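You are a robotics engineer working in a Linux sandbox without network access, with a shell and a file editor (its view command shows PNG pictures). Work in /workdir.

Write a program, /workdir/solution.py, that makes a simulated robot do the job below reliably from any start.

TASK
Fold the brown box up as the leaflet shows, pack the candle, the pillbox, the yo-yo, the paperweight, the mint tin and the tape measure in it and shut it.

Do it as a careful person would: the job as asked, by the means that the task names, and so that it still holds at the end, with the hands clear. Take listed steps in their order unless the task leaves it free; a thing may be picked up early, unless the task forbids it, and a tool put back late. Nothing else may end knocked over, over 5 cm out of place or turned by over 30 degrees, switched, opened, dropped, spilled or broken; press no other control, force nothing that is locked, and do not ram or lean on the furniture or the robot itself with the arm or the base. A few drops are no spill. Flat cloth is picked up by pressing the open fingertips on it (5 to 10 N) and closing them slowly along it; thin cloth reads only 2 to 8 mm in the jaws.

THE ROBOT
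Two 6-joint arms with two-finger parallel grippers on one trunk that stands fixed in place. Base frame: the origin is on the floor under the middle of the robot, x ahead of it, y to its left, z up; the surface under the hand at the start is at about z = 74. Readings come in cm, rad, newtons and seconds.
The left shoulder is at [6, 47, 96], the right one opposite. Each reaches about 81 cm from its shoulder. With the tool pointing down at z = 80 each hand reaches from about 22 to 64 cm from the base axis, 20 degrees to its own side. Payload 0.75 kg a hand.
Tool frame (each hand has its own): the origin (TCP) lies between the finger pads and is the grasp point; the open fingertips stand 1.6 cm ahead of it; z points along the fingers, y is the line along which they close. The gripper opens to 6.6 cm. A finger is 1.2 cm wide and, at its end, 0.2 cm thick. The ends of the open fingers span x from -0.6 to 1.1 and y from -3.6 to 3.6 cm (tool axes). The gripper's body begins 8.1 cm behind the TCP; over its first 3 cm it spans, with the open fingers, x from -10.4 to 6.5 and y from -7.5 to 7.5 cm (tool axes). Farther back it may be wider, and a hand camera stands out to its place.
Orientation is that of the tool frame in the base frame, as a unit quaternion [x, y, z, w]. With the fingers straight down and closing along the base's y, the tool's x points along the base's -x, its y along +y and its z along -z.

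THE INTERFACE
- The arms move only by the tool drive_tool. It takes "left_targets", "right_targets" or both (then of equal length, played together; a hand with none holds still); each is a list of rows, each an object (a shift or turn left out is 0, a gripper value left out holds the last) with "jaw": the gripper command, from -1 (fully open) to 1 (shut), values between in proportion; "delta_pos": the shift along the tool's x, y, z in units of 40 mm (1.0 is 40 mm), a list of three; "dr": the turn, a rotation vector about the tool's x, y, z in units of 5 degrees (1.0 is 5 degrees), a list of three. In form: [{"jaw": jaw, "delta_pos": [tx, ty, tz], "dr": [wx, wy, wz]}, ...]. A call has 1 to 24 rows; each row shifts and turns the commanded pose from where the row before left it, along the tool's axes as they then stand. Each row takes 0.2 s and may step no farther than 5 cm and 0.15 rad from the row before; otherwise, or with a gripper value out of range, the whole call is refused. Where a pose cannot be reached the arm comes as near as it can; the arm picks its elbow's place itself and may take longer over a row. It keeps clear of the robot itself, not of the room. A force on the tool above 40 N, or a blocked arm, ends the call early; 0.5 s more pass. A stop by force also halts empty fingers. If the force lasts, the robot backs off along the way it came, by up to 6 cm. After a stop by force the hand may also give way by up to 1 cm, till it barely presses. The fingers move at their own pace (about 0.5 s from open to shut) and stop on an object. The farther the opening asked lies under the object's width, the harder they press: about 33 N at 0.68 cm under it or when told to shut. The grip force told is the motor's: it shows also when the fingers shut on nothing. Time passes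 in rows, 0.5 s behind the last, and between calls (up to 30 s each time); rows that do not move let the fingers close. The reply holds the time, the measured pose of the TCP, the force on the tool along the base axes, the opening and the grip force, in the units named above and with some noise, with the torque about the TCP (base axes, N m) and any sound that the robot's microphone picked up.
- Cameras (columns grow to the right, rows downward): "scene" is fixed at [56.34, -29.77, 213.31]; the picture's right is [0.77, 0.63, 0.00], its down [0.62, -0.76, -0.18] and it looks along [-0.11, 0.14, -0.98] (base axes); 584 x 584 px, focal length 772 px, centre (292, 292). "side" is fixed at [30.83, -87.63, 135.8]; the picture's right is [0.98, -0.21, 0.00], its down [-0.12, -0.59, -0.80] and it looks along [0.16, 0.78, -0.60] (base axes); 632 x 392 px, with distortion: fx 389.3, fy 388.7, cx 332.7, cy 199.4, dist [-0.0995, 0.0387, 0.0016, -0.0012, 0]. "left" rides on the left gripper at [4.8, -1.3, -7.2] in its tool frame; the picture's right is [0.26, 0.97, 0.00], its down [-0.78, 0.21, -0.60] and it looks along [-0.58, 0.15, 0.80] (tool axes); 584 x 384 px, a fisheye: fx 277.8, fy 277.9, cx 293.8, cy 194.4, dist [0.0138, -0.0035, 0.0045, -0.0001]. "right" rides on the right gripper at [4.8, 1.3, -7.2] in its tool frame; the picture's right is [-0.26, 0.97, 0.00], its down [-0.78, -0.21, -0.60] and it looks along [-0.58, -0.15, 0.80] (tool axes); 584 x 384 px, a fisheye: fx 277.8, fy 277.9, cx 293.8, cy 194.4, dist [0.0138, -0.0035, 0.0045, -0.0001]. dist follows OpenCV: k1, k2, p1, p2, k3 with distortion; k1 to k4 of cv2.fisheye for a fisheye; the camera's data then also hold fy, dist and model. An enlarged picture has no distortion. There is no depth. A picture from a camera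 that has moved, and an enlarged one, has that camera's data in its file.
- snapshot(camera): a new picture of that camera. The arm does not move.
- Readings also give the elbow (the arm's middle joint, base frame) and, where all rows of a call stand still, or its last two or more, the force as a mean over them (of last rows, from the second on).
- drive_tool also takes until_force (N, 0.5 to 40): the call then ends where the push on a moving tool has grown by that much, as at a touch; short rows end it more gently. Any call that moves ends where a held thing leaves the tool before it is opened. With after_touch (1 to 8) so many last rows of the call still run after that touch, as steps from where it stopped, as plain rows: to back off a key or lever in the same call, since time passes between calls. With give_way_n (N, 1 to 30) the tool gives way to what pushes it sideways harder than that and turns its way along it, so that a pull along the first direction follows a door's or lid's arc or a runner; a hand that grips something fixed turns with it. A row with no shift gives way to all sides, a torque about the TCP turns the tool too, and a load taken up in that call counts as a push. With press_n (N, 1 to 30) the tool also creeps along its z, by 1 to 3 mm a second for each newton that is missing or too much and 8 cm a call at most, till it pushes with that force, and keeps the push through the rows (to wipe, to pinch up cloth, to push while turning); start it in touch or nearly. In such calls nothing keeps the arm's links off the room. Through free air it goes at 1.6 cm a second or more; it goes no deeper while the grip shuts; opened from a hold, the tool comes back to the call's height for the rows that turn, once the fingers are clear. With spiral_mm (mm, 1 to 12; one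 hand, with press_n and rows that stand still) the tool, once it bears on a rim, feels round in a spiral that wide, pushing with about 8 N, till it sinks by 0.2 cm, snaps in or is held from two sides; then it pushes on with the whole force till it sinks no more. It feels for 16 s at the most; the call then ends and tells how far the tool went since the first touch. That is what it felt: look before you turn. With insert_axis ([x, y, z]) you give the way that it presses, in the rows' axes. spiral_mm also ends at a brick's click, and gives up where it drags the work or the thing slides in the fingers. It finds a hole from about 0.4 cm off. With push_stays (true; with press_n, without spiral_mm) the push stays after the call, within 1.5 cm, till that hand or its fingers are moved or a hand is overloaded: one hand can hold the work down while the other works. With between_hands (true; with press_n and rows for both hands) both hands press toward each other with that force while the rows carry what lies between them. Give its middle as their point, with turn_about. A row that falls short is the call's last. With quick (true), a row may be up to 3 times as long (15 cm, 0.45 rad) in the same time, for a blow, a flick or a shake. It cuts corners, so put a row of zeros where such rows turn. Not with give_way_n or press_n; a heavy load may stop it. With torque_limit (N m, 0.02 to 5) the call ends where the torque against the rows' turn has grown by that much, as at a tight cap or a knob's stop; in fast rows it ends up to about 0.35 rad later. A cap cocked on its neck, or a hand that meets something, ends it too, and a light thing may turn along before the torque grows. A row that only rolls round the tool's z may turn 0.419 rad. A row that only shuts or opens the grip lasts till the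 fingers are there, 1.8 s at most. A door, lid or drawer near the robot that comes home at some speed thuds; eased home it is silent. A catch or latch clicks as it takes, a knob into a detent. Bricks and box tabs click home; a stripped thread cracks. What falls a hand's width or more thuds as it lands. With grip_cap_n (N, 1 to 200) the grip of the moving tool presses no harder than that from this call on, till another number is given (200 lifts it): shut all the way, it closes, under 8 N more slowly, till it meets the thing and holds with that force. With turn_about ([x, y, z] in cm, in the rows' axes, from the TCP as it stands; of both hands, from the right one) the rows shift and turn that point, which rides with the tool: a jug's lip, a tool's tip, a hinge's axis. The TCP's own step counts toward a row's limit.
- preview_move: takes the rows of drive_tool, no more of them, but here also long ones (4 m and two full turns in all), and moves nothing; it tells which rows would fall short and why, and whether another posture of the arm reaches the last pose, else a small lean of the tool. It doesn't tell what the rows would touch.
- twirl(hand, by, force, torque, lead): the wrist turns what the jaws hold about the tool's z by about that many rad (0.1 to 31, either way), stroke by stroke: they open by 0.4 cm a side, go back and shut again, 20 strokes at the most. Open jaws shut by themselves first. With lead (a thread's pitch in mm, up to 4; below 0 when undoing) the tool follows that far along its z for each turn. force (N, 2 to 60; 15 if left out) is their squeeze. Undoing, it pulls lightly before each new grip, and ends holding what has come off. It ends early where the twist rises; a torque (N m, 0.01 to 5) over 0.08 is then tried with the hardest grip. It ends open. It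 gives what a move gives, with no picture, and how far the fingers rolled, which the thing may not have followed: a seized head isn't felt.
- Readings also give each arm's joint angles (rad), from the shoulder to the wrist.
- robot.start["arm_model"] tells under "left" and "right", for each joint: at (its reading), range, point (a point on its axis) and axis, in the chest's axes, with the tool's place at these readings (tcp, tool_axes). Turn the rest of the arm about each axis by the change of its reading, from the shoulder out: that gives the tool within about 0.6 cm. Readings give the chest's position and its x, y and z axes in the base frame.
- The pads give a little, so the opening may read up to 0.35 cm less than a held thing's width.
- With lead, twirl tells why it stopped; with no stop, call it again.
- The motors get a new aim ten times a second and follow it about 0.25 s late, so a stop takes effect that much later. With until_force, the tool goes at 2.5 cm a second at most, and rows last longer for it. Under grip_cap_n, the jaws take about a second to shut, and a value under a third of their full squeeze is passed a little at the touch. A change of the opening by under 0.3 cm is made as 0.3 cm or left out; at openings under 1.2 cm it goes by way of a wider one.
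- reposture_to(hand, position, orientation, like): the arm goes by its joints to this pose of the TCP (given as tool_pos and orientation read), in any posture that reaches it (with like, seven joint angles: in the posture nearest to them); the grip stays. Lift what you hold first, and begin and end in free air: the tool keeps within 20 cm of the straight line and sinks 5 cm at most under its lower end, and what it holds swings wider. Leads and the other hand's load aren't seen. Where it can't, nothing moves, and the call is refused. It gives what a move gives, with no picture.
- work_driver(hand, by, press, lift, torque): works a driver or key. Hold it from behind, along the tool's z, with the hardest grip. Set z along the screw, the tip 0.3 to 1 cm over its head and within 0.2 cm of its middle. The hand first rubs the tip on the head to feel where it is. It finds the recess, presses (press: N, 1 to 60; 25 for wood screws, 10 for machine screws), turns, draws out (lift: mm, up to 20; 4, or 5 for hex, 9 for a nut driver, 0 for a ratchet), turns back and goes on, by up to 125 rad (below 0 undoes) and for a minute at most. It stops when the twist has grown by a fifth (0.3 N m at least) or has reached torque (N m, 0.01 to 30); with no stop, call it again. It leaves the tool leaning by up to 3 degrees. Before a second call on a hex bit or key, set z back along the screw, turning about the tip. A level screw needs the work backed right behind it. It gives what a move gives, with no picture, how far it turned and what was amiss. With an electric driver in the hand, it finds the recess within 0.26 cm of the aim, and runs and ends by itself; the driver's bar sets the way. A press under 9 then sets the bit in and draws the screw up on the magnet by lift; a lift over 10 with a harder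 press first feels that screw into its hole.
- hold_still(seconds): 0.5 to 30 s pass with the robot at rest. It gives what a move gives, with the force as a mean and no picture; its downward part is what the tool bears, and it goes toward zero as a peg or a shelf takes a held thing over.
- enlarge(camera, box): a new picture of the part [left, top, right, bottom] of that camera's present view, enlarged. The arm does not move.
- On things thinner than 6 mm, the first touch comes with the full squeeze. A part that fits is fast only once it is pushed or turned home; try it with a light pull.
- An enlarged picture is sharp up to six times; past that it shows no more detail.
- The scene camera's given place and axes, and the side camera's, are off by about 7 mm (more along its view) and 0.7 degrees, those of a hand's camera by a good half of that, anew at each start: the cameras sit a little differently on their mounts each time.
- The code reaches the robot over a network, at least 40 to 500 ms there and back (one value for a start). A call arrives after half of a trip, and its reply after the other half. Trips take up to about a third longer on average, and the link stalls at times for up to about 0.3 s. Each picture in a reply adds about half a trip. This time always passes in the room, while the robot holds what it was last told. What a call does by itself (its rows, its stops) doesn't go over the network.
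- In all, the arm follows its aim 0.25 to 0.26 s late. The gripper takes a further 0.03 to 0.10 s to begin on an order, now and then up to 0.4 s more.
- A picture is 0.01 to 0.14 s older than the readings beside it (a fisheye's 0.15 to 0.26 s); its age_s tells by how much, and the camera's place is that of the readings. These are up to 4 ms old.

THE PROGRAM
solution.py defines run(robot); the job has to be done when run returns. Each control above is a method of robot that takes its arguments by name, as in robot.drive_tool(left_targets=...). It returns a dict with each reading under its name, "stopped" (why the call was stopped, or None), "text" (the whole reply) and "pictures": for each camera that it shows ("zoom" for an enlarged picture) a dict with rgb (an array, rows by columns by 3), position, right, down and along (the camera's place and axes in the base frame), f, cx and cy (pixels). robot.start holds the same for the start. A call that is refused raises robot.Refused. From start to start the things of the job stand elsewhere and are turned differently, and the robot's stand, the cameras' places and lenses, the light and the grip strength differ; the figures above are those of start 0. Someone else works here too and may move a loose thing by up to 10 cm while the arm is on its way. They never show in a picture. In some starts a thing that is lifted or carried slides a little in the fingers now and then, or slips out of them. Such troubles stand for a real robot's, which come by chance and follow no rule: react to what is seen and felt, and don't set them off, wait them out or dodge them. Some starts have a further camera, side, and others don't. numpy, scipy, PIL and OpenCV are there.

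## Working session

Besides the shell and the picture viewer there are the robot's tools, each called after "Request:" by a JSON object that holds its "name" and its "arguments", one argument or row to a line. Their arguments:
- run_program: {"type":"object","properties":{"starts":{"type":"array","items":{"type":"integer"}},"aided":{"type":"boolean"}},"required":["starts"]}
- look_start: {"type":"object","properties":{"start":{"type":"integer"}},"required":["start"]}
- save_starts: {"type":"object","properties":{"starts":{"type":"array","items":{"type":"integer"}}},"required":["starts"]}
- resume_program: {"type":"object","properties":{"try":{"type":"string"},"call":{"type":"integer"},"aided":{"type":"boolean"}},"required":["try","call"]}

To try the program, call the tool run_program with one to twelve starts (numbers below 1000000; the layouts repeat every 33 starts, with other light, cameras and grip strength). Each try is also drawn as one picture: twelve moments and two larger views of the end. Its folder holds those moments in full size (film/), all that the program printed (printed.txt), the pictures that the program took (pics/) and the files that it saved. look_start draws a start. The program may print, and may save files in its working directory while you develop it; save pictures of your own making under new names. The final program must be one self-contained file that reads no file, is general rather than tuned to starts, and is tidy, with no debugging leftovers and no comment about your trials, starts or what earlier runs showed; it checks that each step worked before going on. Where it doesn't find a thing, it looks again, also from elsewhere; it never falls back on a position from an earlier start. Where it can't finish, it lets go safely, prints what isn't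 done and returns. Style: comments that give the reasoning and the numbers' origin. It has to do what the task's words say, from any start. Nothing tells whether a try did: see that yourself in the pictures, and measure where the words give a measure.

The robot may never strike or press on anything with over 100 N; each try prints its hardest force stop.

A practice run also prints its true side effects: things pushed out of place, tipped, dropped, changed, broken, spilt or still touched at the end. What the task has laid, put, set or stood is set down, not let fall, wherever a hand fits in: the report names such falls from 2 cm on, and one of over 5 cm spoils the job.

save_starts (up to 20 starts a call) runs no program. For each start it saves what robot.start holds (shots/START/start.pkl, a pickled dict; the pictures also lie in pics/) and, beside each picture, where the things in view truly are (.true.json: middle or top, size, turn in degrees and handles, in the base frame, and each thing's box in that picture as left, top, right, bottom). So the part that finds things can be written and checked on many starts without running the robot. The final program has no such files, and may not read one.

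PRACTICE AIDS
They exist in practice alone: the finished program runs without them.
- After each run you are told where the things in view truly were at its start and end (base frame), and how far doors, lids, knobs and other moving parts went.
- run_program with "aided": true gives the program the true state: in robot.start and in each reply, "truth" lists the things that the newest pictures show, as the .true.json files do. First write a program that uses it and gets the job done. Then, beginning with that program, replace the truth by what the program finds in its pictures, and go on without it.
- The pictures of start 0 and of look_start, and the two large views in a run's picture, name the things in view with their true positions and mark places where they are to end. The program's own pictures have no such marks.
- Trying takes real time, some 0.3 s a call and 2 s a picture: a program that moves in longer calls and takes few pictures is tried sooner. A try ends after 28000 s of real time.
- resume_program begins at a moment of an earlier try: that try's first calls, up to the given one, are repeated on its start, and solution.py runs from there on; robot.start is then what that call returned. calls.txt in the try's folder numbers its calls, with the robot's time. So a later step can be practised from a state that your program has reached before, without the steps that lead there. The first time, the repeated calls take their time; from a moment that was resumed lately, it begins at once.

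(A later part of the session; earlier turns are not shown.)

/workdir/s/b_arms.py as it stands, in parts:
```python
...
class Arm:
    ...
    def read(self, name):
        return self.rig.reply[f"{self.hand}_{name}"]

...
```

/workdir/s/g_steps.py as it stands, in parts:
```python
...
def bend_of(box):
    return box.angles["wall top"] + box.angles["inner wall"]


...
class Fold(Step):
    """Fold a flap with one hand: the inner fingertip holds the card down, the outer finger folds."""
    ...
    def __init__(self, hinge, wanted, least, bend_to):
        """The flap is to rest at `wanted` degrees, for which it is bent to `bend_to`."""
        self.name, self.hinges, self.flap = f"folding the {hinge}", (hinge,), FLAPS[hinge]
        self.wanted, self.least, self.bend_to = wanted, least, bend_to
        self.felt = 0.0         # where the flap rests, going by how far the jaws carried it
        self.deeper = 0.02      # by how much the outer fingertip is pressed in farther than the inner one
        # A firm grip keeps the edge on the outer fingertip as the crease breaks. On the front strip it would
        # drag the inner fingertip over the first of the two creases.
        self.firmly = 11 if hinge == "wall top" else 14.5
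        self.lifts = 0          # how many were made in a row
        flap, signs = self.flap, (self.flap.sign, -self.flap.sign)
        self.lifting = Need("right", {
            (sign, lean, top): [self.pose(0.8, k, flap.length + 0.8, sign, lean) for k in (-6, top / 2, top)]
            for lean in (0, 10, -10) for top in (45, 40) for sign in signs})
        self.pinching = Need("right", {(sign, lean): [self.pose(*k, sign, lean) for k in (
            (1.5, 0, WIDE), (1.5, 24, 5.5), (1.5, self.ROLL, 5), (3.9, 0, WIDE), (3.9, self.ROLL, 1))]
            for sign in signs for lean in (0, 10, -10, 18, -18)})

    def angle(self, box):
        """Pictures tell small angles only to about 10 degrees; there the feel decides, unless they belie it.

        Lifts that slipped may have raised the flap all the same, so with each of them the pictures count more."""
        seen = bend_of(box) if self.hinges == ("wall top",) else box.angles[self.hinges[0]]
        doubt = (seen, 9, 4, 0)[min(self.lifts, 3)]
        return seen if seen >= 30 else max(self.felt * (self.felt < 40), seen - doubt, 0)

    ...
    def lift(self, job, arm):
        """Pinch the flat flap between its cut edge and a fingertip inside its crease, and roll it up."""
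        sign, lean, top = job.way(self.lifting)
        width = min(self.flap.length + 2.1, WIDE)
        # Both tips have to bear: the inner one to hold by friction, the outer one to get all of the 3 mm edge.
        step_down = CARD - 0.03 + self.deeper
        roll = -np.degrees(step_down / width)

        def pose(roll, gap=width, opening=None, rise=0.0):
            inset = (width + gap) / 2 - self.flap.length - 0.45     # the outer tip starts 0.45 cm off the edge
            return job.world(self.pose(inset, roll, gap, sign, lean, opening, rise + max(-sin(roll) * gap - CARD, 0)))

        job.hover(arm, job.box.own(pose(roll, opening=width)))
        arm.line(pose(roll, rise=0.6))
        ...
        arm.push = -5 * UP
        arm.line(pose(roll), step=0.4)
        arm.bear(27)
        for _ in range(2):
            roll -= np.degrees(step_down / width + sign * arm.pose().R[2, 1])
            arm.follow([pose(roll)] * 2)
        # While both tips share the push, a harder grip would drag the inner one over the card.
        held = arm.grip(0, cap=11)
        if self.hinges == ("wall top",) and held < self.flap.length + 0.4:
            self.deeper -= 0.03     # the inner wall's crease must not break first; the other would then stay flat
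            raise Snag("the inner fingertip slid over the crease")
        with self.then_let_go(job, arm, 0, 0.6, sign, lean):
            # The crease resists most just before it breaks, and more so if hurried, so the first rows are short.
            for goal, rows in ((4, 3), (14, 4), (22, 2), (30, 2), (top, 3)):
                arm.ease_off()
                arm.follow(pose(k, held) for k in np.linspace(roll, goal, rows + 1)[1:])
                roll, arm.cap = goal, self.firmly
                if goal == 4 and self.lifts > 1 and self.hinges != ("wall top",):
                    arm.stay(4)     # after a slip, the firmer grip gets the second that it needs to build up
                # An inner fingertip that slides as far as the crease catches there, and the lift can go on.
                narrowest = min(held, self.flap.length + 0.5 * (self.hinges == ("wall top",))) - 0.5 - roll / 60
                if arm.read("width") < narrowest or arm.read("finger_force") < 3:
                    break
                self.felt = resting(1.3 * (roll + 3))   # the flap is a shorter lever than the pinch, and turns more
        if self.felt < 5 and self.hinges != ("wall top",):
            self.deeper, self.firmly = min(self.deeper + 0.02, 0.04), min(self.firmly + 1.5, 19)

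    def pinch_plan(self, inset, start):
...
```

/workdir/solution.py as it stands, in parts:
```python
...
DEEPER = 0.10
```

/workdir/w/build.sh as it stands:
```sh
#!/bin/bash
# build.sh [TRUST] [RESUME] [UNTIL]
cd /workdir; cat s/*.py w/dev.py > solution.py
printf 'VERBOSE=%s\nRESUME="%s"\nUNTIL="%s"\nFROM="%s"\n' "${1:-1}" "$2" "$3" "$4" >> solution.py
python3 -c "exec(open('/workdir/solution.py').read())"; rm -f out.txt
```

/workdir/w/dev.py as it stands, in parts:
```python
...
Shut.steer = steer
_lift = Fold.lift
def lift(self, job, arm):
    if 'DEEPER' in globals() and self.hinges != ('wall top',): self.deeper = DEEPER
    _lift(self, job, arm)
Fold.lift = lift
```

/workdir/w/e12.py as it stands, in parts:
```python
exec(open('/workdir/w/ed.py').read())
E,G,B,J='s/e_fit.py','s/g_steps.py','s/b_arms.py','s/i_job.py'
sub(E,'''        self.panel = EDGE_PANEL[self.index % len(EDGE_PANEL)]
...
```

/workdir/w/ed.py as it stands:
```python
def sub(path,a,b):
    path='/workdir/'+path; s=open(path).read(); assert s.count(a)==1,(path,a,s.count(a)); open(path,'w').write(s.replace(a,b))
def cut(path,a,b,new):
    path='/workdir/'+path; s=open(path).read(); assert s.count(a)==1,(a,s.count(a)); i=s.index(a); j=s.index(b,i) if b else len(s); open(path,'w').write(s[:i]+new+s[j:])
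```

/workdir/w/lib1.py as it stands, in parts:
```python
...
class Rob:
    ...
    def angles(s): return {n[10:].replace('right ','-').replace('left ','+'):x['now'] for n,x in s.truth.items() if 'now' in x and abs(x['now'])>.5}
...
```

```bash
cd /workdir; python3 - <<'E'
exec(open('/workdir/w/ed.py').read())
sub('s/g_steps.py', """        self.deeper = 0.02      # by how much the outer fingertip is pressed in farther than the inner one
        # A firm grip keeps the edge on the outer fingertip as the crease breaks. On the front strip it would
        # drag the inner fingertip over the first of the two creases.
        self.firmly = 11 if hinge == "wall top" else 14.5
""", """        # The edge stays on the outer fingertip, as the crease breaks, if that starts `deeper` than the inner one
        # and grips `firmly`. On the front strip either would drag the inner one over the first of the two creases.
        self.two_creases = hinge == "wall top"
        self.deeper, self.firmly = (0.02, 11) if self.two_creases else (0.1, 14.5)
""")
sub('s/g_steps.py', """        seen = bend_of(box) if self.hinges == ("wall top",) else box.angles[self.hinges[0]]
""", """        seen = bend_of(box) if self.two_creases else box.angles[self.hinges[0]]
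""")
sub('s/g_steps.py', """        # Both tips have to bear: the inner one to hold by friction, the outer one to get all of the 3 mm edge.
""", """        # The outer tip stands on the table to get all of the 3 mm edge; the inner one comes down as the jaws close.
""")
sub('s/g_steps.py', """        if self.hinges == ("wall top",) and held < self.flap.length + 0.4:""", """        if self.two_creases and held < self.flap.length + 0.4:""")
sub('s/g_steps.py', """self.lifts > 1 and self.hinges != ("wall top",):""", """self.lifts > 1 and not self.two_creases:""")
sub('s/g_steps.py', """0.5 * (self.hinges == ("wall top",)))""", """0.5 * self.two_creases)""")
sub('s/g_steps.py', """        if self.felt < 5 and self.hinges != ("wall top",):
            self.deeper, self.firmly = min(self.deeper + 0.02, 0.04), min(self.firmly + 1.5, 19)
""", """        if self.felt < 5 and not self.two_creases:
            # The pinch holds best with the inner tip come down about 0.4 cm inside the crease.
            self.deeper = np.clip(self.deeper + 0.04 * (held - self.flap.length - 0.4), 0, 0.2)
            self.firmly = min(self.firmly + 1.5, 19)
""")
sub('w/dev.py', """_lift = Fold.lift
def lift(self, job, arm):
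    if 'DEEPER' in globals() and self.hinges != ('wall top',): self.deeper = DEEPER
    _lift(self, job, arm)
Fold.lift = lift
""", "")
E
grep -n '"wall top"' s/g_steps.py; w/build.sh 1 "" "" ""
```

```text
66:         "wall top": Flap(vec(0, 13.5, CARD / 2), Y, 4.62, 1)}      # its two creases act as one
70:    return box.angles["wall top"] + box.angles["inner wall"]
91:        self.two_creases = hinge == "wall top"
```

Request:
{"name": "run_program", "arguments": {
  "starts": [202,203,204,205,206,207,208,209,210,211,212,213]
}}

```text
start 202: the program ran to its end; ended at 2225 s after 1105 calls; force stops 3, the hardest at 46 N; side effects: none; picture: runs/125_start202/film.png
truly, at the start (base frame, cm): brown box middle [40.2, -18.7, 74.1], turned -160.0 degrees; candle middle [33.9, 16.7, 76.2], turned -84.0 degrees; brown box inside top [40.3, -18.9, 74.3], turned -160.0 degrees; pillbox middle [34.9, 7.7, 75.8], turned -84.0 degrees; yo-yo middle [42.9, 17.6, 76.2], turned -84.0 degrees; paperweight middle [43.9, 8.7, 75.9], turned -84.0 degrees; mint tin middle [51.8, 18.6, 75.7], turned -84.0 degrees; tape measure middle [52.6, 9.6, 75.7], turned -84.0 degrees; brown box front wall middle [36.6, -8.5, 74.1], turned to -0.0 degrees (shut 90.0, open 0.0); brown box wall top middle [35.7, -6.0, 74.1], turned to -0.0 degrees (shut 90.0, open 0.0); brown box inner wall middle [34.9, -3.6, 74.1], turned to 0.0 degrees (shut 90.0, open 0.0); brown box right front ear middle [24.8, -12.4, 74.1], turned to -0.0 degrees (shut 90.0, open 0.0); brown box right side middle [28.5, -22.9, 74.1], turned to 0.0 degrees (shut 90.0, open 0.0); brown box left front ear middle [48.2, -4.1, 74.1], turned to -0.0 degrees (shut 90.0, open 0.0); brown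 box left side middle [51.9, -14.6, 74.1], turned to 0.0 degrees (shut 90.0, open 0.0); brown box back wall middle [43.9, -29.0, 74.1], turned to -0.0 degrees (shut 90.0, open 0.0)
truly, at the end (base frame, cm): brown box middle [34.5, -14.7, 74.1], turned -176.0 degrees; candle middle [28.4, -18.0, 75.6], turned -125.0 degrees; brown box inside top [34.5, -14.9, 74.3], turned -176.0 degrees; pillbox middle [27.4, -12.2, 75.2], turned -94.0 degrees; yo-yo middle [34.8, -18.7, 75.6], turned -93.0 degrees; paperweight middle [33.5, -11.8, 75.3], turned -175.0 degrees; mint tin middle [40.7, -17.4, 75.1], turned -84.0 degrees; tape measure middle [40.1, -11.4, 75.2], turned -77.0 degrees; brown box back wall middle [35.2, -23.4, 76.4], turned to 88.3 degrees (shut 90.0, open 0.0); brown box right back ear middle [27.5, -23.6, 76.4], turned to 90.7 degrees (shut 90.0, open 0.0); brown box left back ear middle [42.7, -22.4, 76.4], turned to 90.8 degrees (shut 90.0, open 0.0); brown box lid middle [34.5, -15.4, 78.3], turned to 93.9 degrees (shut 90.0, open 0.0); brown box right lid wing middle [25.0, -15.9, 76.6], turned to 93.3 degrees (shut 90.0, open 0.0); brown box right side middle [24.4, -15.5, 76.4], turned to 89.5 degrees (shut 90.0, open 0.0); blue kit board middle [43.4, 13.3, 74.4], turned -84.0 degrees; brown box left lid wing middle [44.1, -14.4, 76.6], turned to 92.2 degrees (shut 90.0, open 0.0)
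truly, parts that move: brown box front wall turns from 90 (shut) to 0 (open) degrees: -0 at the start, -0.1 to 92.7 on the way, 89.4 at the end; brown box wall top turns from 90 (shut) to 0 (open) degrees: -0 at the start, -0 to 98 on the way, 80.7 at the end; brown box inner wall turns from 90 (shut) to 0 (open) degrees: 0 at the start, -0.1 to 109.1 on the way, 98.2 at the end; brown box right front ear turns from 90 (shut) to 0 (open) degrees: -0 at the start, -32.1 to 134.1 on the way, 89.6 at the end; brown box right side turns from 90 (shut) to 0 (open) degrees: 0 at the start, 0 to 147.4 on the way, 89.5 at the end; brown box left front ear turns from 90 (shut) to 0 (open) degrees: -0 at the start, -11.6 to 122.1 on the way, 89.6 at the end; brown box left side turns from 90 (shut) to 0 (open) degrees: 0 at the start, 0 to 140.1 on the way, 89.5 at the end; brown box back wall turns from 90 (shut) to 0 (open) degrees: -0 at the start, -0.9 to 90.8 on the way, 88.3 at the end

start 203: the program ran to its end; ended at 1829 s after 1039 calls; force stops 0; side effects: none; picture: runs/125_start203/film.png
truly, at the start (base frame, cm): brown box middle [40.5, -11.8, 74.1], turned -169.0 degrees; candle middle [34.0, 22.4, 76.2], turned -89.0 degrees; brown box inside top [40.6, -11.9, 74.3], turned -169.0 degrees; pillbox middle [34.2, 13.4, 75.8], turned -89.0 degrees; yo-yo middle [43.0, 22.6, 76.2], turned -89.0 degrees; paperweight middle [43.2, 13.6, 75.9], turned -89.0 degrees; mint tin middle [52.0, 22.8, 75.7], turned -89.0 degrees; tape measure middle [51.9, 13.8, 75.7], turned -89.0 degrees; blue kit board middle [43.1, 18.1, 74.4], turned -89.0 degrees; brown box right front ear middle [26.2, -3.2, 74.1], turned to -0.0 degrees (shut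 90.0, open 0.0); brown box right side middle [28.3, -14.2, 74.1], turned to 0.0 degrees (shut 90.0, open 0.0); brown box front wall middle [38.4, -1.1, 74.1], turned to -0.0 degrees (shut 90.0, open 0.0); brown box wall top middle [37.9, 1.5, 74.1], turned to -0.0 degrees (shut 90.0, open 0.0); brown box inner wall middle [37.4, 4.0, 74.1], turned to 0.0 degrees (shut 90.0, open 0.0); brown box right back ear middle [30.4, -24.8, 74.1], turned to 0.0 degrees (shut 90.0, open 0.0); brown box left front ear middle [50.6, 1.6, 74.1], turned to -0.0 degrees (shut 90.0, open 0.0)
truly, at the end (base frame, cm): brown box middle [36.1, -11.4, 74.1], turned -175.0 degrees; candle middle [30.5, -15.5, 75.6], turned -145.0 degrees; brown box inside top [36.1, -11.5, 74.3], turned -175.0 degrees; pillbox middle [30.1, -9.3, 75.2], turned -144.0 degrees; yo-yo middle [36.0, -15.4, 75.6], turned -83.0 degrees; paperweight middle [35.5, -8.6, 75.3], turned -115.0 degrees; mint tin middle [42.0, -14.2, 75.1], turned -85.0 degrees; tape measure middle [41.4, -7.9, 75.2], turned -86.0 degrees; brown box right back ear middle [29.3, -20.3, 76.4], turned to 89.4 degrees (shut 90.0, open 0.0); brown box back wall middle [36.9, -20.1, 76.4], turned to 87.1 degrees (shut 90.0, open 0.0); brown box left back ear middle [44.4, -19.0, 76.4], turned to 89.5 degrees (shut 90.0, open 0.0); brown box lid middle [36.2, -12.1, 78.9], turned to 91.4 degrees (shut 90.0, open 0.0); blue kit board middle [43.1, 18.1, 74.4], turned -89.0 degrees; brown box right lid wing middle [26.7, -12.5, 77.1], turned to 95.4 degrees (shut 90.0, open 0.0); brown box right side middle [26.0, -12.2, 76.4], turned to 90.1 degrees (shut 90.0, open 0.0); brown box left lid wing middle [45.8, -10.9, 77.1], turned to 90.9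 degrees (shut 90.0, open 0.0)
truly, parts that move: brown box right front ear turns from 90 (shut) to 0 (open) degrees: -0 at the start, -43 to 125.8 on the way, 89.6 at the end; brown box right side turns from 90 (shut) to 0 (open) degrees: 0 at the start, 0 to 150.4 on the way, 90.1 at the end; brown box front wall turns from 90 (shut) to 0 (open) degrees: -0 at the start, -0.1 to 90.7 on the way, 89.4 at the end; brown box wall top turns from 90 (shut) to 0 (open) degrees: -0 at the start, -0 to 97.7 on the way, 80.6 at the end; brown box inner wall turns from 90 (shut) to 0 (open) degrees: 0 at the start, 0 to 108.7 on the way, 98.4 at the end; brown box right back ear turns from 90 (shut) to 0 (open) degrees: 0 at the start, -42.9 to 172 on the way, 89.4 at the end; brown box left front ear turns from 90 (shut) to 0 (open) degrees: -0 at the start, -13 to 124.4 on the way, 89.6 at the end; brown box lid flap turns from 90 (shut) to 0 (open) degrees: 0 at the start, 0 to 138.4 on the way, 87.8 at the end

start 204: the program ran to its end; ended at 1947 s after 1068 calls; force stops 0; side effects: none; picture: runs/125_start204/film.png
truly, at the start (base frame, cm): brown box middle [44.6, -16.4, 74.1], turned -157.0 degrees; candle middle [35.3, 24.8, 76.2], turned -98.0 degrees; brown box inside top [44.6, -16.5, 74.3], turned -157.0 degrees; pillbox middle [34.1, 15.9, 75.8], turned -98.0 degrees; yo-yo middle [44.2, 23.5, 76.2], turned -98.0 degrees; paperweight middle [43.0, 14.6, 75.9], turned -98.0 degrees; mint tin middle [53.2, 22.2, 75.7], turned -98.0 degrees; tape measure middle [51.6, 13.3, 75.7], turned -98.0 degrees; brown box right front ear middle [28.7, -11.0, 74.1], turned to -0.0 degrees (shut 90.0, open 0.0); brown box front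 wall middle [40.2, -6.4, 74.1], turned to -0.0 degrees (shut 90.0, open 0.0); brown box wall top middle [39.2, -4.0, 74.1], turned to -0.0 degrees (shut 90.0, open 0.0); brown box inner wall middle [38.2, -1.6, 74.1], turned to 0.0 degrees (shut 90.0, open 0.0); blue kit board middle [43.6, 19.0, 74.4], turned -98.0 degrees; brown box right side middle [33.2, -21.3, 74.1], turned to 0.0 degrees (shut 90.0, open 0.0); brown box left front ear middle [51.5, -1.2, 74.1], turned to -0.0 degrees (shut 90.0, open 0.0); brown box right back ear middle [37.5, -31.3, 74.1], turned to 0.0 degrees (shut 90.0, open 0.0)
truly, at the end (base frame, cm): brown box middle [38.6, -11.9, 74.1], turned -174.0 degrees; candle middle [32.6, -15.4, 75.6], turned -48.0 degrees; brown box inside top [38.6, -12.0, 74.3], turned -174.0 degrees; pillbox middle [32.1, -9.1, 75.2], turned -106.0 degrees; yo-yo middle [38.4, -15.9, 75.6], turned -45.0 degrees; paperweight middle [37.5, -9.0, 75.3], turned -175.0 degrees; mint tin middle [44.4, -14.6, 75.1], turned -84.0 degrees; tape measure middle [43.3, -8.5, 75.2], turned -91.0 degrees; brown box right back ear middle [32.0, -21.0, 76.4], turned to 89.3 degrees (shut 90.0, open 0.0); brown box back wall middle [39.6, -20.6, 76.4], turned to 87.1 degrees (shut 90.0, open 0.0); blue kit board middle [43.6, 19.0, 74.4], turned -98.0 degrees; brown box lid middle [38.7, -12.6, 78.8], turned to 91.6 degrees (shut 90.0, open 0.0); brown box right lid wing middle [29.0, -13.3, 77.1], turned to 89.7 degrees (shut 90.0, open 0.0); brown box left back ear middle [47.1, -19.3, 76.4], turned to 89.3 degrees (shut 90.0, open 0.0); brown box right side middle [28.5, -13.0, 76.4], turned to 89.4 degrees (shut 90.0, open 0.0); brown box left lid wing middle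 [48.2, -11.2, 77.1], turned to 92.0 degrees (shut 90.0, open 0.0)
truly, parts that move: brown box right front ear turns from 90 (shut) to 0 (open) degrees: -0 at the start, -23.9 to 129.3 on the way, 89.6 at the end; brown box front wall turns from 90 (shut) to 0 (open) degrees: -0 at the start, -0.3 to 90.7 on the way, 89.4 at the end; brown box wall top turns from 90 (shut) to 0 (open) degrees: -0 at the start, -0 to 98.4 on the way, 81 at the end; brown box inner wall turns from 90 (shut) to 0 (open) degrees: 0 at the start, -0.4 to 109.1 on the way, 97.9 at the end; brown box right side turns from 90 (shut) to 0 (open) degrees: 0 at the start, 0 to 147 on the way, 89.4 at the end; brown box left front ear turns from 90 (shut) to 0 (open) degrees: -0 at the start, -22.3 to 121.1 on the way, 89.6 at the end; brown box right back ear turns from 90 (shut) to 0 (open) degrees: 0 at the start, -24 to 172 on the way, 89.3 at the end; brown box back wall turns from 90 (shut) to 0 (open) degrees: -0 at the start, -0.7 to 90.7 on the way, 87.1 at the end

start 205: the program ran to its end; ended at 1963 s after 1108 calls; force stops 0; side effects: none; picture: runs/125_start205/film.png
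truly, at the start (base frame, cm): brown box middle [39.7, -10.0, 74.1], turned 170.0 degrees; candle middle [35.0, 25.9, 76.2], turned -92.0 degrees; brown box inside top [39.6, -10.2, 74.3], turned 170.0 degrees; pillbox middle [34.6, 16.9, 75.8], turned -92.0 degrees; yo-yo middle [44.0, 25.5, 76.2], turned -92.0 degrees; paperweight middle [43.6, 16.5, 75.9], turned -92.0 degrees; mint tin middle [53.0, 25.1, 75.7], turned -92.0 degrees; tape measure middle [52.3, 16.2, 75.7], turned -92.0 degrees; brown box right side middle [27.4, -8.0, 74.1], turned to 0.0 degrees (shut 90.0, open 0.0); brown box right front ear middle [29.3, 3.1, 74.1], turned to -0.0 degrees (shut 90.0, open 0.0); blue kit board middle [43.8, 21.0, 74.4], turned -92.0 degrees; brown box front wall middle [41.5, 0.7, 74.1], turned to -0.0 degrees (shut 90.0, open 0.0); brown box wall top middle [41.9, 3.3, 74.1], turned to -0.0 degrees (shut 90.0, open 0.0); towel basket middle [63.5, 49.0, 77.5], turned -90.0 degrees; brown box inner wall middle [42.4, 5.8, 74.1], turned to -0.0 degrees (shut 90.0, open 0.0); brown box right back ear middle [25.6, -18.7, 74.1], turned to 0.0 degrees (shut 90.0, open 0.0)
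truly, at the end (base frame, cm): brown box middle [36.9, -10.0, 74.1], turned -171.0 degrees; candle middle [31.1, -14.0, 75.6], turned -51.0 degrees; brown box inside top [36.9, -10.1, 74.3], turned -171.0 degrees; pillbox middle [29.8, -7.9, 75.2], turned -98.0 degrees; yo-yo middle [37.2, -14.0, 75.6], turned -129.0 degrees; paperweight middle [35.9, -7.2, 75.3], turned -113.0 degrees; mint tin middle [43.0, -12.3, 75.1], turned -82.0 degrees; tape measure middle [41.6, -6.3, 75.2], turned -97.0 degrees; brown box right back ear middle [30.6, -19.4, 76.4], turned to 89.4 degrees (shut 90.0, open 0.0); brown box back wall middle [38.2, -18.7, 76.4], turned to 87.1 degrees (shut 90.0, open 0.0); blue kit board middle [43.8, 21.0, 74.4], turned -92.0 degrees; brown box left back ear middle [45.7, -17.1, 76.4], turned to 89.3 degrees (shut 90.0, open 0.0); brown box lid middle [37.0, -10.7, 78.9], turned to 91.4 degrees (shut 90.0, open 0.0); brown box right lid wing middle [27.4, -11.8, 77.1], turned to 93.5 degrees (shut 90.0, open 0.0); brown box right side middle [26.8, -11.5, 76.4], turned to 89.8 degrees (shut 90.0, open 0.0); brown box left lid wing middle [46.4, -8.9, 77.1], turned to 92.7 degrees (shut 90.0, open 0.0)
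truly, parts that move: brown box right side turns from 90 (shut) to 0 (open) degrees: 0 at the start, 0 to 144.1 on the way, 89.8 at the end; brown box right front ear turns from 90 (shut) to 0 (open) degrees: -0 at the start, -16.1 to 126.5 on the way, 89.6 at the end; brown box front wall turns from 90 (shut) to 0 (open) degrees: -0 at the start, -0.1 to 90.7 on the way, 89.4 at the end; brown box wall top turns from 90 (shut) to 0 (open) degrees: -0 at the start, -0 to 98.5 on the way, 80.7 at the end; brown box inner wall turns from 90 (shut) to 0 (open) degrees: -0 at the start, -0.9 to 108.4 on the way, 98.3 at the end; brown box right back ear turns from 90 (shut) to 0 (open) degrees: 0 at the start, -16.2 to 172 on the way, 89.4 at the end; brown box left lid wing turns from 90 (shut) to 0 (open) degrees: 0 at the start, 0 to 163 on the way, 92.7 at the end; brown box lid turns from 90 (shut) to 0 (open) degrees: 0 at the start, -0.9 to 94.2 on the way, 91.4 at the end

start 206: the program ran to its end; ended at 2226 s after 1126 calls; force stops 3, the hardest at 40 N; side effects: none; picture: runs/125_start206/film.png
truly, at the start (base frame, cm): brown box middle [46.0, -13.5, 74.1], turned -178.0 degrees; candle middle [34.8, 23.3, 76.2], turned -88.0 degrees; brown box inside top [46.0, -13.7, 74.3], turned -178.0 degrees; pillbox middle [35.2, 14.3, 75.8], turned -88.0 degrees; yo-yo middle [43.8, 23.7, 76.2], turned -88.0 degrees; paperweight middle [44.2, 14.7, 75.9], turned -88.0 degrees; mint tin middle [52.8, 24.1, 75.7], turned -88.0 degrees; tape measure middle [52.9, 15.1, 75.7], turned -88.0 degrees; brown box right front ear middle [33.3, -2.7, 74.1], turned to -0.0 degrees (shut 90.0, open 0.0); brown box right side middle [33.6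, -13.8, 74.1], turned to 0.0 degrees (shut 90.0, open 0.0); blue kit board middle [44.0, 19.2, 74.4], turned -88.0 degrees; brown box front wall middle [45.7, -2.6, 74.1], turned to -0.0 degrees (shut 90.0, open 0.0); brown box wall top middle [45.6, 0.0, 74.1], turned to -0.0 degrees (shut 90.0, open 0.0); brown box inner wall middle [45.6, 2.5, 74.1], turned to 0.0 degrees (shut 90.0, open 0.0); brown box right back ear middle [33.9, -24.7, 74.1], turned to 0.0 degrees (shut 90.0, open 0.0); brown box back wall middle [46.3, -24.4, 74.1], turned to -0.0 degrees (shut 90.0, open 0.0)
truly, at the end (base frame, cm): brown box middle [35.4, -7.8, 74.1], turned -168.0 degrees; candle middle [29.8, -12.4, 75.6], turned 45.0 degrees; brown box inside top [35.4, -7.9, 74.3], turned -168.0 degrees; pillbox middle [28.7, -6.3, 75.2], turned -138.0 degrees; yo-yo middle [35.5, -11.6, 75.6], turned -123.0 degrees; paperweight middle [33.5, -4.7, 75.3], turned -107.0 degrees; mint tin middle [41.8, -9.9, 75.1], turned -79.0 degrees; tape measure middle [40.0, -3.6, 75.2], turned -123.0 degrees; brown box right back ear middle [29.6, -17.5, 76.4], turned to 89.4 degrees (shut 90.0, open 0.0); brown box back wall middle [37.1, -16.3, 76.4], turned to 87.3 degrees (shut 90.0, open 0.0); brown box right lid wing middle [26.1, -10.2, 76.6], turned to 93.8 degrees (shut 90.0, open 0.0); brown box right side middle [25.5, -9.8, 76.4], turned to 90.8 degrees (shut 90.0, open 0.0); brown box lid middle [35.5, -8.5, 78.4], turned to 94.5 degrees (shut 90.0, open 0.0); brown box left back ear middle [44.5, -14.4, 76.4], turned to 89.4 degrees (shut 90.0, open 0.0); blue kit board middle [44.0, 19.2, 74.4], turned -88.0 degrees; brown box right front ear middle [26.5, -1.1, 76.4], turned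 to 89.6 degrees (shut 90.0, open 0.0)
truly, parts that move: brown box right front ear turns from 90 (shut) to 0 (open) degrees: -0 at the start, -22.7 to 128 on the way, 89.6 at the end; brown box right side turns from 90 (shut) to 0 (open) degrees: 0 at the start, 0 to 144.6 on the way, 90.8 at the end; brown box front wall turns from 90 (shut) to 0 (open) degrees: -0 at the start, -0.5 to 90.7 on the way, 89.4 at the end; brown box wall top turns from 90 (shut) to 0 (open) degrees: -0 at the start, -0 to 97.6 on the way, 83.1 at the end; brown box inner wall turns from 90 (shut) to 0 (open) degrees: 0 at the start, 0 to 108.9 on the way, 96 at the end; brown box right back ear turns from 90 (shut) to 0 (open) degrees: 0 at the start, -22.7 to 172 on the way, 89.4 at the end; brown box back wall turns from 90 (shut) to 0 (open) degrees: -0 at the start, -0.8 to 90.7 on the way, 87.3 at the end; brown box lid turns from 90 (shut) to 0 (open) degrees: 0 at the start, -0.5 to 94.5 on the way, 94.5 at the end

start 207: the program ran to its end; ended at 2026 s after 1133 calls; force stops 0; side effects: none; picture: runs/125_start207/film.png
truly, at the start (base frame, cm): brown box middle [41.6, -8.2, 74.1], turned 150.0 degrees; candle middle [41.6, 26.7, 76.2], turned -88.0 degrees; brown box inside top [41.5, -8.3, 74.3], turned 150.0 degrees; pillbox middle [42.0, 17.7, 75.8], turned -88.0 degrees; yo-yo middle [50.6, 27.0, 76.2], turned -88.0 degrees; paperweight middle [51.0, 18.0, 75.9], turned -88.0 degrees; mint tin middle [59.6, 27.3, 75.7], turned -88.0 degrees; tape measure middle [59.7, 18.3, 75.7], turned -88.0 degrees; brown box right side middle [30.9, -1.9, 74.1], turned to 0.0 degrees (shut 90.0, open 0.0); brown box right back ear middle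 [25.4, -11.3, 74.1], turned to 0.0 degrees (shut 90.0, open 0.0); blue kit board middle [50.8, 22.5, 74.4], turned -88.0 degrees; brown box right front ear middle [36.6, 7.7, 74.1], turned to -0.0 degrees (shut 90.0, open 0.0); brown box back wall middle [36.0, -17.6, 74.1], turned to -0.0 degrees (shut 90.0, open 0.0); brown box right lid wing middle [20.8, -21.0, 74.1], turned to 0.0 degrees (shut 90.0, open 0.0); brown box front wall middle [47.1, 1.2, 74.1], turned to -0.0 degrees (shut 90.0, open 0.0); brown box wall top middle [48.4, 3.4, 74.1], turned to -0.0 degrees (shut 90.0, open 0.0)
truly, at the end (base frame, cm): brown box middle [38.6, -11.2, 74.1], turned -172.0 degrees; candle middle [32.6, -14.9, 75.6], turned -37.0 degrees; brown box inside top [38.6, -11.3, 74.3], turned -172.0 degrees; pillbox middle [32.0, -8.7, 75.2], turned -51.0 degrees; yo-yo middle [38.3, -15.0, 75.6], turned -37.0 degrees; paperweight middle [37.8, -8.2, 75.3], turned -171.0 degrees; mint tin middle [44.4, -13.8, 75.1], turned -82.0 degrees; tape measure middle [43.5, -7.8, 75.2], turned -80.0 degrees; brown box lid flap middle [42.2, -37.8, 85.5], turned to 71.8 degrees (shut 90.0, open 0.0); brown box wall top middle [37.5, -2.9, 78.7], turned to 81.3 degrees (shut 90.0, open 0.0); brown box right lid wing middle [31.8, -31.7, 81.7], turned to 97.1 degrees (shut 90.0, open 0.0); brown box lid middle [41.3, -30.9, 80.0], turned to -0.8 degrees (shut 90.0, open 0.0); brown box front wall middle [37.5, -2.6, 76.4], turned to 89.4 degrees (shut 90.0, open 0.0); brown box inner wall middle [37.6, -3.3, 76.5], turned to 97.7 degrees (shut 90.0, open 0.0); brown box left front ear middle [44.8, -1.9, 76.5], turned to 89.6 degrees (shut 90.0, open 0.0); brown box right front ear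 middle [30.3, -3.9, 76.4], turned to 89.6 degrees (shut 90.0, open 0.0)
truly, parts that move: brown box right side turns from 90 (shut) to 0 (open) degrees: 0 at the start, 0 to 139.3 on the way, 89.8 at the end; brown box right back ear turns from 90 (shut) to 0 (open) degrees: 0 at the start, -10.2 to 172 on the way, 93.2 at the end; brown box right front ear turns from 90 (shut) to 0 (open) degrees: -0 at the start, -10.2 to 129.8 on the way, 89.6 at the end; brown box back wall turns from 90 (shut) to 0 (open) degrees: -0 at the start, -1.2 to 29.3 on the way, 28 at the end; brown box right lid wing turns from 90 (shut) to 0 (open) degrees: 0 at the start, 0 to 172 on the way, 97.1 at the end; brown box front wall turns from 90 (shut) to 0 (open) degrees: -0 at the start, -0.6 to 90.7 on the way, 89.4 at the end; brown box wall top turns from 90 (shut) to 0 (open) degrees: -0 at the start, -0.2 to 98.5 on the way, 81.3 at the end; brown box left lid wing turns from 90 (shut) to 0 (open) degrees: 0 at the start, 0 to 172 on the way, 96 at the end

start 208: the program ran to its end; ended at 2293 s after 1103 calls; force stops 1, the hardest at 40 N; side effects: none; picture: runs/125_start208/film.png
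truly, at the start (base frame, cm): brown box middle [45.9, -12.9, 74.1], turned 148.0 degrees; candle middle [33.9, 21.9, 76.2], turned -88.0 degrees; brown box inside top [45.8, -13.1, 74.3], turned 148.0 degrees; pillbox middle [34.3, 12.9, 75.8], turned -88.0 degrees; yo-yo middle [42.9, 22.2, 76.2], turned -88.0 degrees; paperweight middle [43.3, 13.3, 75.9], turned -88.0 degrees; mint tin middle [51.9, 22.6, 75.7], turned -88.0 degrees; tape measure middle [52.0, 13.6, 75.7], turned -88.0 degrees; brown box right side middle [35.4, -6.4, 74.1], turned to 0.0 degrees (shut 90.0, open 0.0); brown box right back ear middle [29.7, -15.7, 74.1], turned to 0.0 degrees (shut 90.0, open 0.0); brown box right front ear middle [41.2, 3.1, 74.1], turned to -0.0 degrees (shut 90.0, open 0.0); blue kit board middle [43.1, 17.8, 74.4], turned -88.0 degrees; brown box back wall middle [40.2, -22.3, 74.1], turned to -0.0 degrees (shut 90.0, open 0.0); brown box front wall middle [51.7, -3.6, 74.1], turned to -0.0 degrees (shut 90.0, open 0.0); brown box wall top middle [53.0, -1.4, 74.1], turned to -0.0 degrees (shut 90.0, open 0.0); brown box right lid wing middle [24.8, -25.4, 74.1], turned to 0.0 degrees (shut 90.0, open 0.0)
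truly, at the end (base frame, cm): brown box middle [36.5, -11.0, 74.1], turned -176.0 degrees; candle middle [30.9, -14.8, 75.6], turned -83.0 degrees; brown box inside top [36.5, -11.2, 74.3], turned -176.0 degrees; pillbox middle [30.4, -9.0, 75.2], turned -130.0 degrees; yo-yo middle [36.3, -15.2, 75.6], turned -5.0 degrees; paperweight middle [35.6, -8.4, 75.3], turned -116.0 degrees; mint tin middle [42.2, -14.4, 75.1], turned -88.0 degrees; tape measure middle [41.5, -8.2, 75.2], turned -85.0 degrees; brown box back wall middle [37.1, -19.8, 76.4], turned to 87.3 degrees (shut 90.0, open 0.0); brown box right back ear middle [29.5, -19.9, 76.4], turned to 89.4 degrees (shut 90.0, open 0.0); brown box left back ear middle [44.7, -18.9, 76.4], turned to 89.4 degrees (shut 90.0, open 0.0); blue kit board middle [43.1, 17.8, 74.4], turned -87.0 degrees; brown box lid middle [36.6, -11.8, 78.5], turned to 93.6 degrees (shut 90.0, open 0.0); brown box right lid wing middle [27.0, -12.1, 76.8], turned to 93.5 degrees (shut 90.0, open 0.0); brown box right side middle [26.4, -11.7, 76.4], turned to 90.7 degrees (shut 90.0, open 0.0); brown box left lid wing middle [46.1, -10.9, 76.8], turned to 95.4 degrees (shut 90.0, open 0.0)
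truly, parts that move: brown box right side turns from 90 (shut) to 0 (open) degrees: 0 at the start, 0 to 143.3 on the way, 90.7 at the end; brown box right back ear turns from 90 (shut) to 0 (open) degrees: 0 at the start, -15 to 172 on the way, 89.4 at the end; brown box right front ear turns from 90 (shut) to 0 (open) degrees: -0 at the start, -14.8 to 134.4 on the way, 89.6 at the end; brown box back wall turns from 90 (shut) to 0 (open) degrees: -0 at the start, -0.8 to 90.7 on the way, 87.3 at the end; brown box front wall turns from 90 (shut) to 0 (open) degrees: -0 at the start, -0.2 to 90.7 on the way, 89.4 at the end; brown box wall top turns from 90 (shut) to 0 (open) degrees: -0 at the start, -0 to 97.8 on the way, 80.7 at the end; brown box right lid wing turns from 90 (shut) to 0 (open) degrees: 0 at the start, 0 to 164 on the way, 93.5 at the end; brown box left lid wing turns from 90 (shut) to 0 (open) degrees: 0 at the start, 0 to 172 on the way, 95.4 at the end

start 209: the program ran to its end; ended at 1850 s after 1085 calls; force stops 0; side effects: none; picture: runs/125_start209/film.png
truly, at the start (base frame, cm): brown box middle [42.8, -26.4, 74.1], turned 151.0 degrees; candle middle [35.1, 15.2, 76.2], turned -88.0 degrees; brown box inside top [42.7, -26.6, 74.3], turned 151.0 degrees; pillbox middle [35.4, 6.2, 75.8], turned -88.0 degrees; yo-yo middle [44.0, 15.5, 76.2], turned -88.0 degrees; paperweight middle [44.4, 6.5, 75.9], turned -88.0 degrees; mint tin middle [53.0, 15.8, 75.7], turned -88.0 degrees; tape measure middle [53.1, 6.8, 75.7], turned -88.0 degrees; blue kit board middle [44.2, 11.0, 74.4], turned -88.0 degrees; brown box right side middle [31.9, -20.4, 74.1], turned to 0.0 degrees (shut 90.0, open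 0.0); brown box right front ear middle [37.3, -10.6, 74.1], turned to -0.0 degrees (shut 90.0, open 0.0); brown box right back ear middle [26.7, -29.9, 74.1], turned to 0.0 degrees (shut 90.0, open 0.0); brown box front wall middle [48.0, -16.8, 74.1], turned to -0.0 degrees (shut 90.0, open 0.0); brown box wall top middle [49.3, -14.6, 74.1], turned to -0.0 degrees (shut 90.0, open 0.0); brown box inner wall middle [50.5, -12.4, 74.1], turned to 0.0 degrees (shut 90.0, open 0.0); brown box back wall middle [37.5, -36.0, 74.1], turned to -0.0 degrees (shut 90.0, open 0.0)
truly, at the end (base frame, cm): brown box middle [35.4, -12.5, 74.1], turned 180.0 degrees; candle middle [29.4, -16.0, 75.6], turned -130.0 degrees; brown box inside top [35.4, -12.7, 74.3], turned 180.0 degrees; pillbox middle [29.2, -9.7, 75.2], turned -102.0 degrees; yo-yo middle [35.1, -16.5, 75.6], turned 18.0 degrees; paperweight middle [35.2, -10.0, 75.3], turned -121.0 degrees; mint tin middle [41.2, -16.0, 75.1], turned -92.0 degrees; tape measure middle [41.8, -9.6, 75.2], turned 166.0 degrees; brown box back wall middle [35.4, -21.3, 76.4], turned to 87.3 degrees (shut 90.0, open 0.0); brown box right back ear middle [27.8, -20.8, 76.4], turned to 89.4 degrees (shut 90.0, open 0.0); brown box left back ear middle [43.0, -20.9, 76.4], turned to 89.5 degrees (shut 90.0, open 0.0); brown box lid middle [35.4, -13.2, 78.4], turned to 94.3 degrees (shut 90.0, open 0.0); brown box right lid wing middle [25.8, -12.9, 76.7], turned to 91.2 degrees (shut 90.0, open 0.0); brown box right side middle [25.3, -12.5, 76.4], turned to 89.5 degrees (shut 90.0, open 0.0); blue kit board middle [44.2, 11.0, 74.4], turned -88.0 degrees; brown box left lid wing middle [45.2, -13.0, 76.7], turned to 88.1 degrees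 (shut 90.0, open 0.0)
truly, parts that move: brown box right side turns from 90 (shut) to 0 (open) degrees: 0 at the start, 0 to 142.2 on the way, 89.5 at the end; brown box right front ear turns from 90 (shut) to 0 (open) degrees: -0 at the start, -16.7 to 127.8 on the way, 89.6 at the end; brown box right back ear turns from 90 (shut) to 0 (open) degrees: 0 at the start, -16.7 to 172 on the way, 89.4 at the end; brown box front wall turns from 90 (shut) to 0 (open) degrees: -0 at the start, -0.1 to 92.9 on the way, 89.4 at the end; brown box wall top turns from 90 (shut) to 0 (open) degrees: -0 at the start, -0 to 97.8 on the way, 84.5 at the end; brown box inner wall turns from 90 (shut) to 0 (open) degrees: 0 at the start, 0 to 106.1 on the way, 94.5 at the end; brown box back wall turns from 90 (shut) to 0 (open) degrees: -0 at the start, -1.3 to 90.7 on the way, 87.3 at the end; brown box left lid wing turns from 90 (shut) to 0 (open) degrees: 0 at the start, 0 to 168.2 on the way, 88.1 at the end

start 210: the program ran to its end; ended at 1897 s after 1087 calls; force stops 1, the hardest at 40 N; side effects: none; picture: runs/125_start210/film.png
truly, at the start (base frame, cm): brown box middle [41.3, -26.9, 74.1], turned -163.0 degrees; candle middle [43.1, 12.7, 76.2], turned -81.0 degrees; brown box inside top [41.3, -27.1, 74.3], turned -163.0 degrees; pillbox middle [44.6, 3.8, 75.8], turned -81.0 degrees; yo-yo middle [52.0, 14.1, 76.2], turned -81.0 degrees; paperweight middle [53.4, 5.3, 75.9], turned -81.0 degrees; mint tin middle [60.8, 15.6, 75.7], turned -81.0 degrees; tape measure middle [62.1, 6.7, 75.7], turned -81.0 degrees; brown box wall top middle [37.2, -14.0, 74.1], turned to -0.0 degrees (shut 90.0, open 0.0); brown box front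 wall middle [38.0, -16.5, 74.1], turned to -0.0 degrees (shut 90.0, open 0.0); brown box inner wall middle [36.5, -11.6, 74.1], turned to 0.0 degrees (shut 90.0, open 0.0); brown box right front ear middle [26.1, -20.0, 74.1], turned to -0.0 degrees (shut 90.0, open 0.0); blue kit board middle [52.7, 9.7, 74.4], turned -81.0 degrees; brown box right side middle [29.4, -30.6, 74.1], turned to 0.0 degrees (shut 90.0, open 0.0); brown box left front ear middle [49.8, -12.5, 74.1], turned to -0.0 degrees (shut 90.0, open 0.0); brown box left side middle [53.1, -23.2, 74.1], turned to 0.0 degrees (shut 90.0, open 0.0)
truly, at the end (base frame, cm): brown box middle [36.8, -11.6, 74.1], turned -179.0 degrees; candle middle [30.7, -15.3, 75.6], turned -97.0 degrees; brown box inside top [36.8, -11.8, 74.3], turned -179.0 degrees; pillbox middle [30.8, -9.2, 75.2], turned -128.0 degrees; yo-yo middle [36.6, -15.6, 75.6], turned -159.0 degrees; paperweight middle [35.8, -9.0, 75.3], turned -60.0 degrees; mint tin middle [42.3, -14.7, 75.1], turned -90.0 degrees; tape measure middle [42.6, -8.7, 75.2], turned -99.0 degrees; brown box back wall middle [36.9, -20.4, 76.4], turned to 87.7 degrees (shut 90.0, open 0.0); brown box right back ear middle [29.3, -20.1, 76.4], turned to 89.4 degrees (shut 90.0, open 0.0); brown box left back ear middle [44.5, -19.9, 76.4], turned to 89.8 degrees (shut 90.0, open 0.0); brown box lid middle [36.8, -12.3, 78.4], turned to 93.9 degrees (shut 90.0, open 0.0); brown box right lid wing middle [27.2, -12.2, 76.7], turned to 91.9 degrees (shut 90.0, open 0.0); brown box right side middle [26.7, -11.8, 76.4], turned to 90.4 degrees (shut 90.0, open 0.0); brown box left lid wing middle [46.5, -11.9, 76.7], turned to 89.0 degrees (shut 90.0, open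 0.0); brown box left side middle [47.0, -11.5, 76.4], turned to 89.4 degrees (shut 90.0, open 0.0)
truly, parts that move: brown box wall top turns from 90 (shut) to 0 (open) degrees: -0 at the start, -0.1 to 98.6 on the way, 87.8 at the end; brown box front wall turns from 90 (shut) to 0 (open) degrees: -0 at the start, -0.5 to 90.7 on the way, 89.3 at the end; brown box inner wall turns from 90 (shut) to 0 (open) degrees: 0 at the start, -1 to 103.9 on the way, 91.3 at the end; brown box right front ear turns from 90 (shut) to 0 (open) degrees: -0 at the start, -35 to 135.5 on the way, 89.6 at the end; brown box right side turns from 90 (shut) to 0 (open) degrees: 0 at the start, 0 to 148.1 on the way, 90.4 at the end; brown box left front ear turns from 90 (shut) to 0 (open) degrees: -0 at the start, -8.2 to 125.4 on the way, 90.3 at the end; brown box left side turns from 90 (shut) to 0 (open) degrees: 0 at the start, 0 to 138.5 on the way, 89.4 at the end; brown box right lid wing turns from 90 (shut) to 0 (open) degrees: 0 at the start, 0 to 171.6 on the way, 91.9 at the end

start 211: the program ran to its end; ended at 1966 s after 1062 calls; force stops 0; side effects: none; picture: runs/125_start211/film.png
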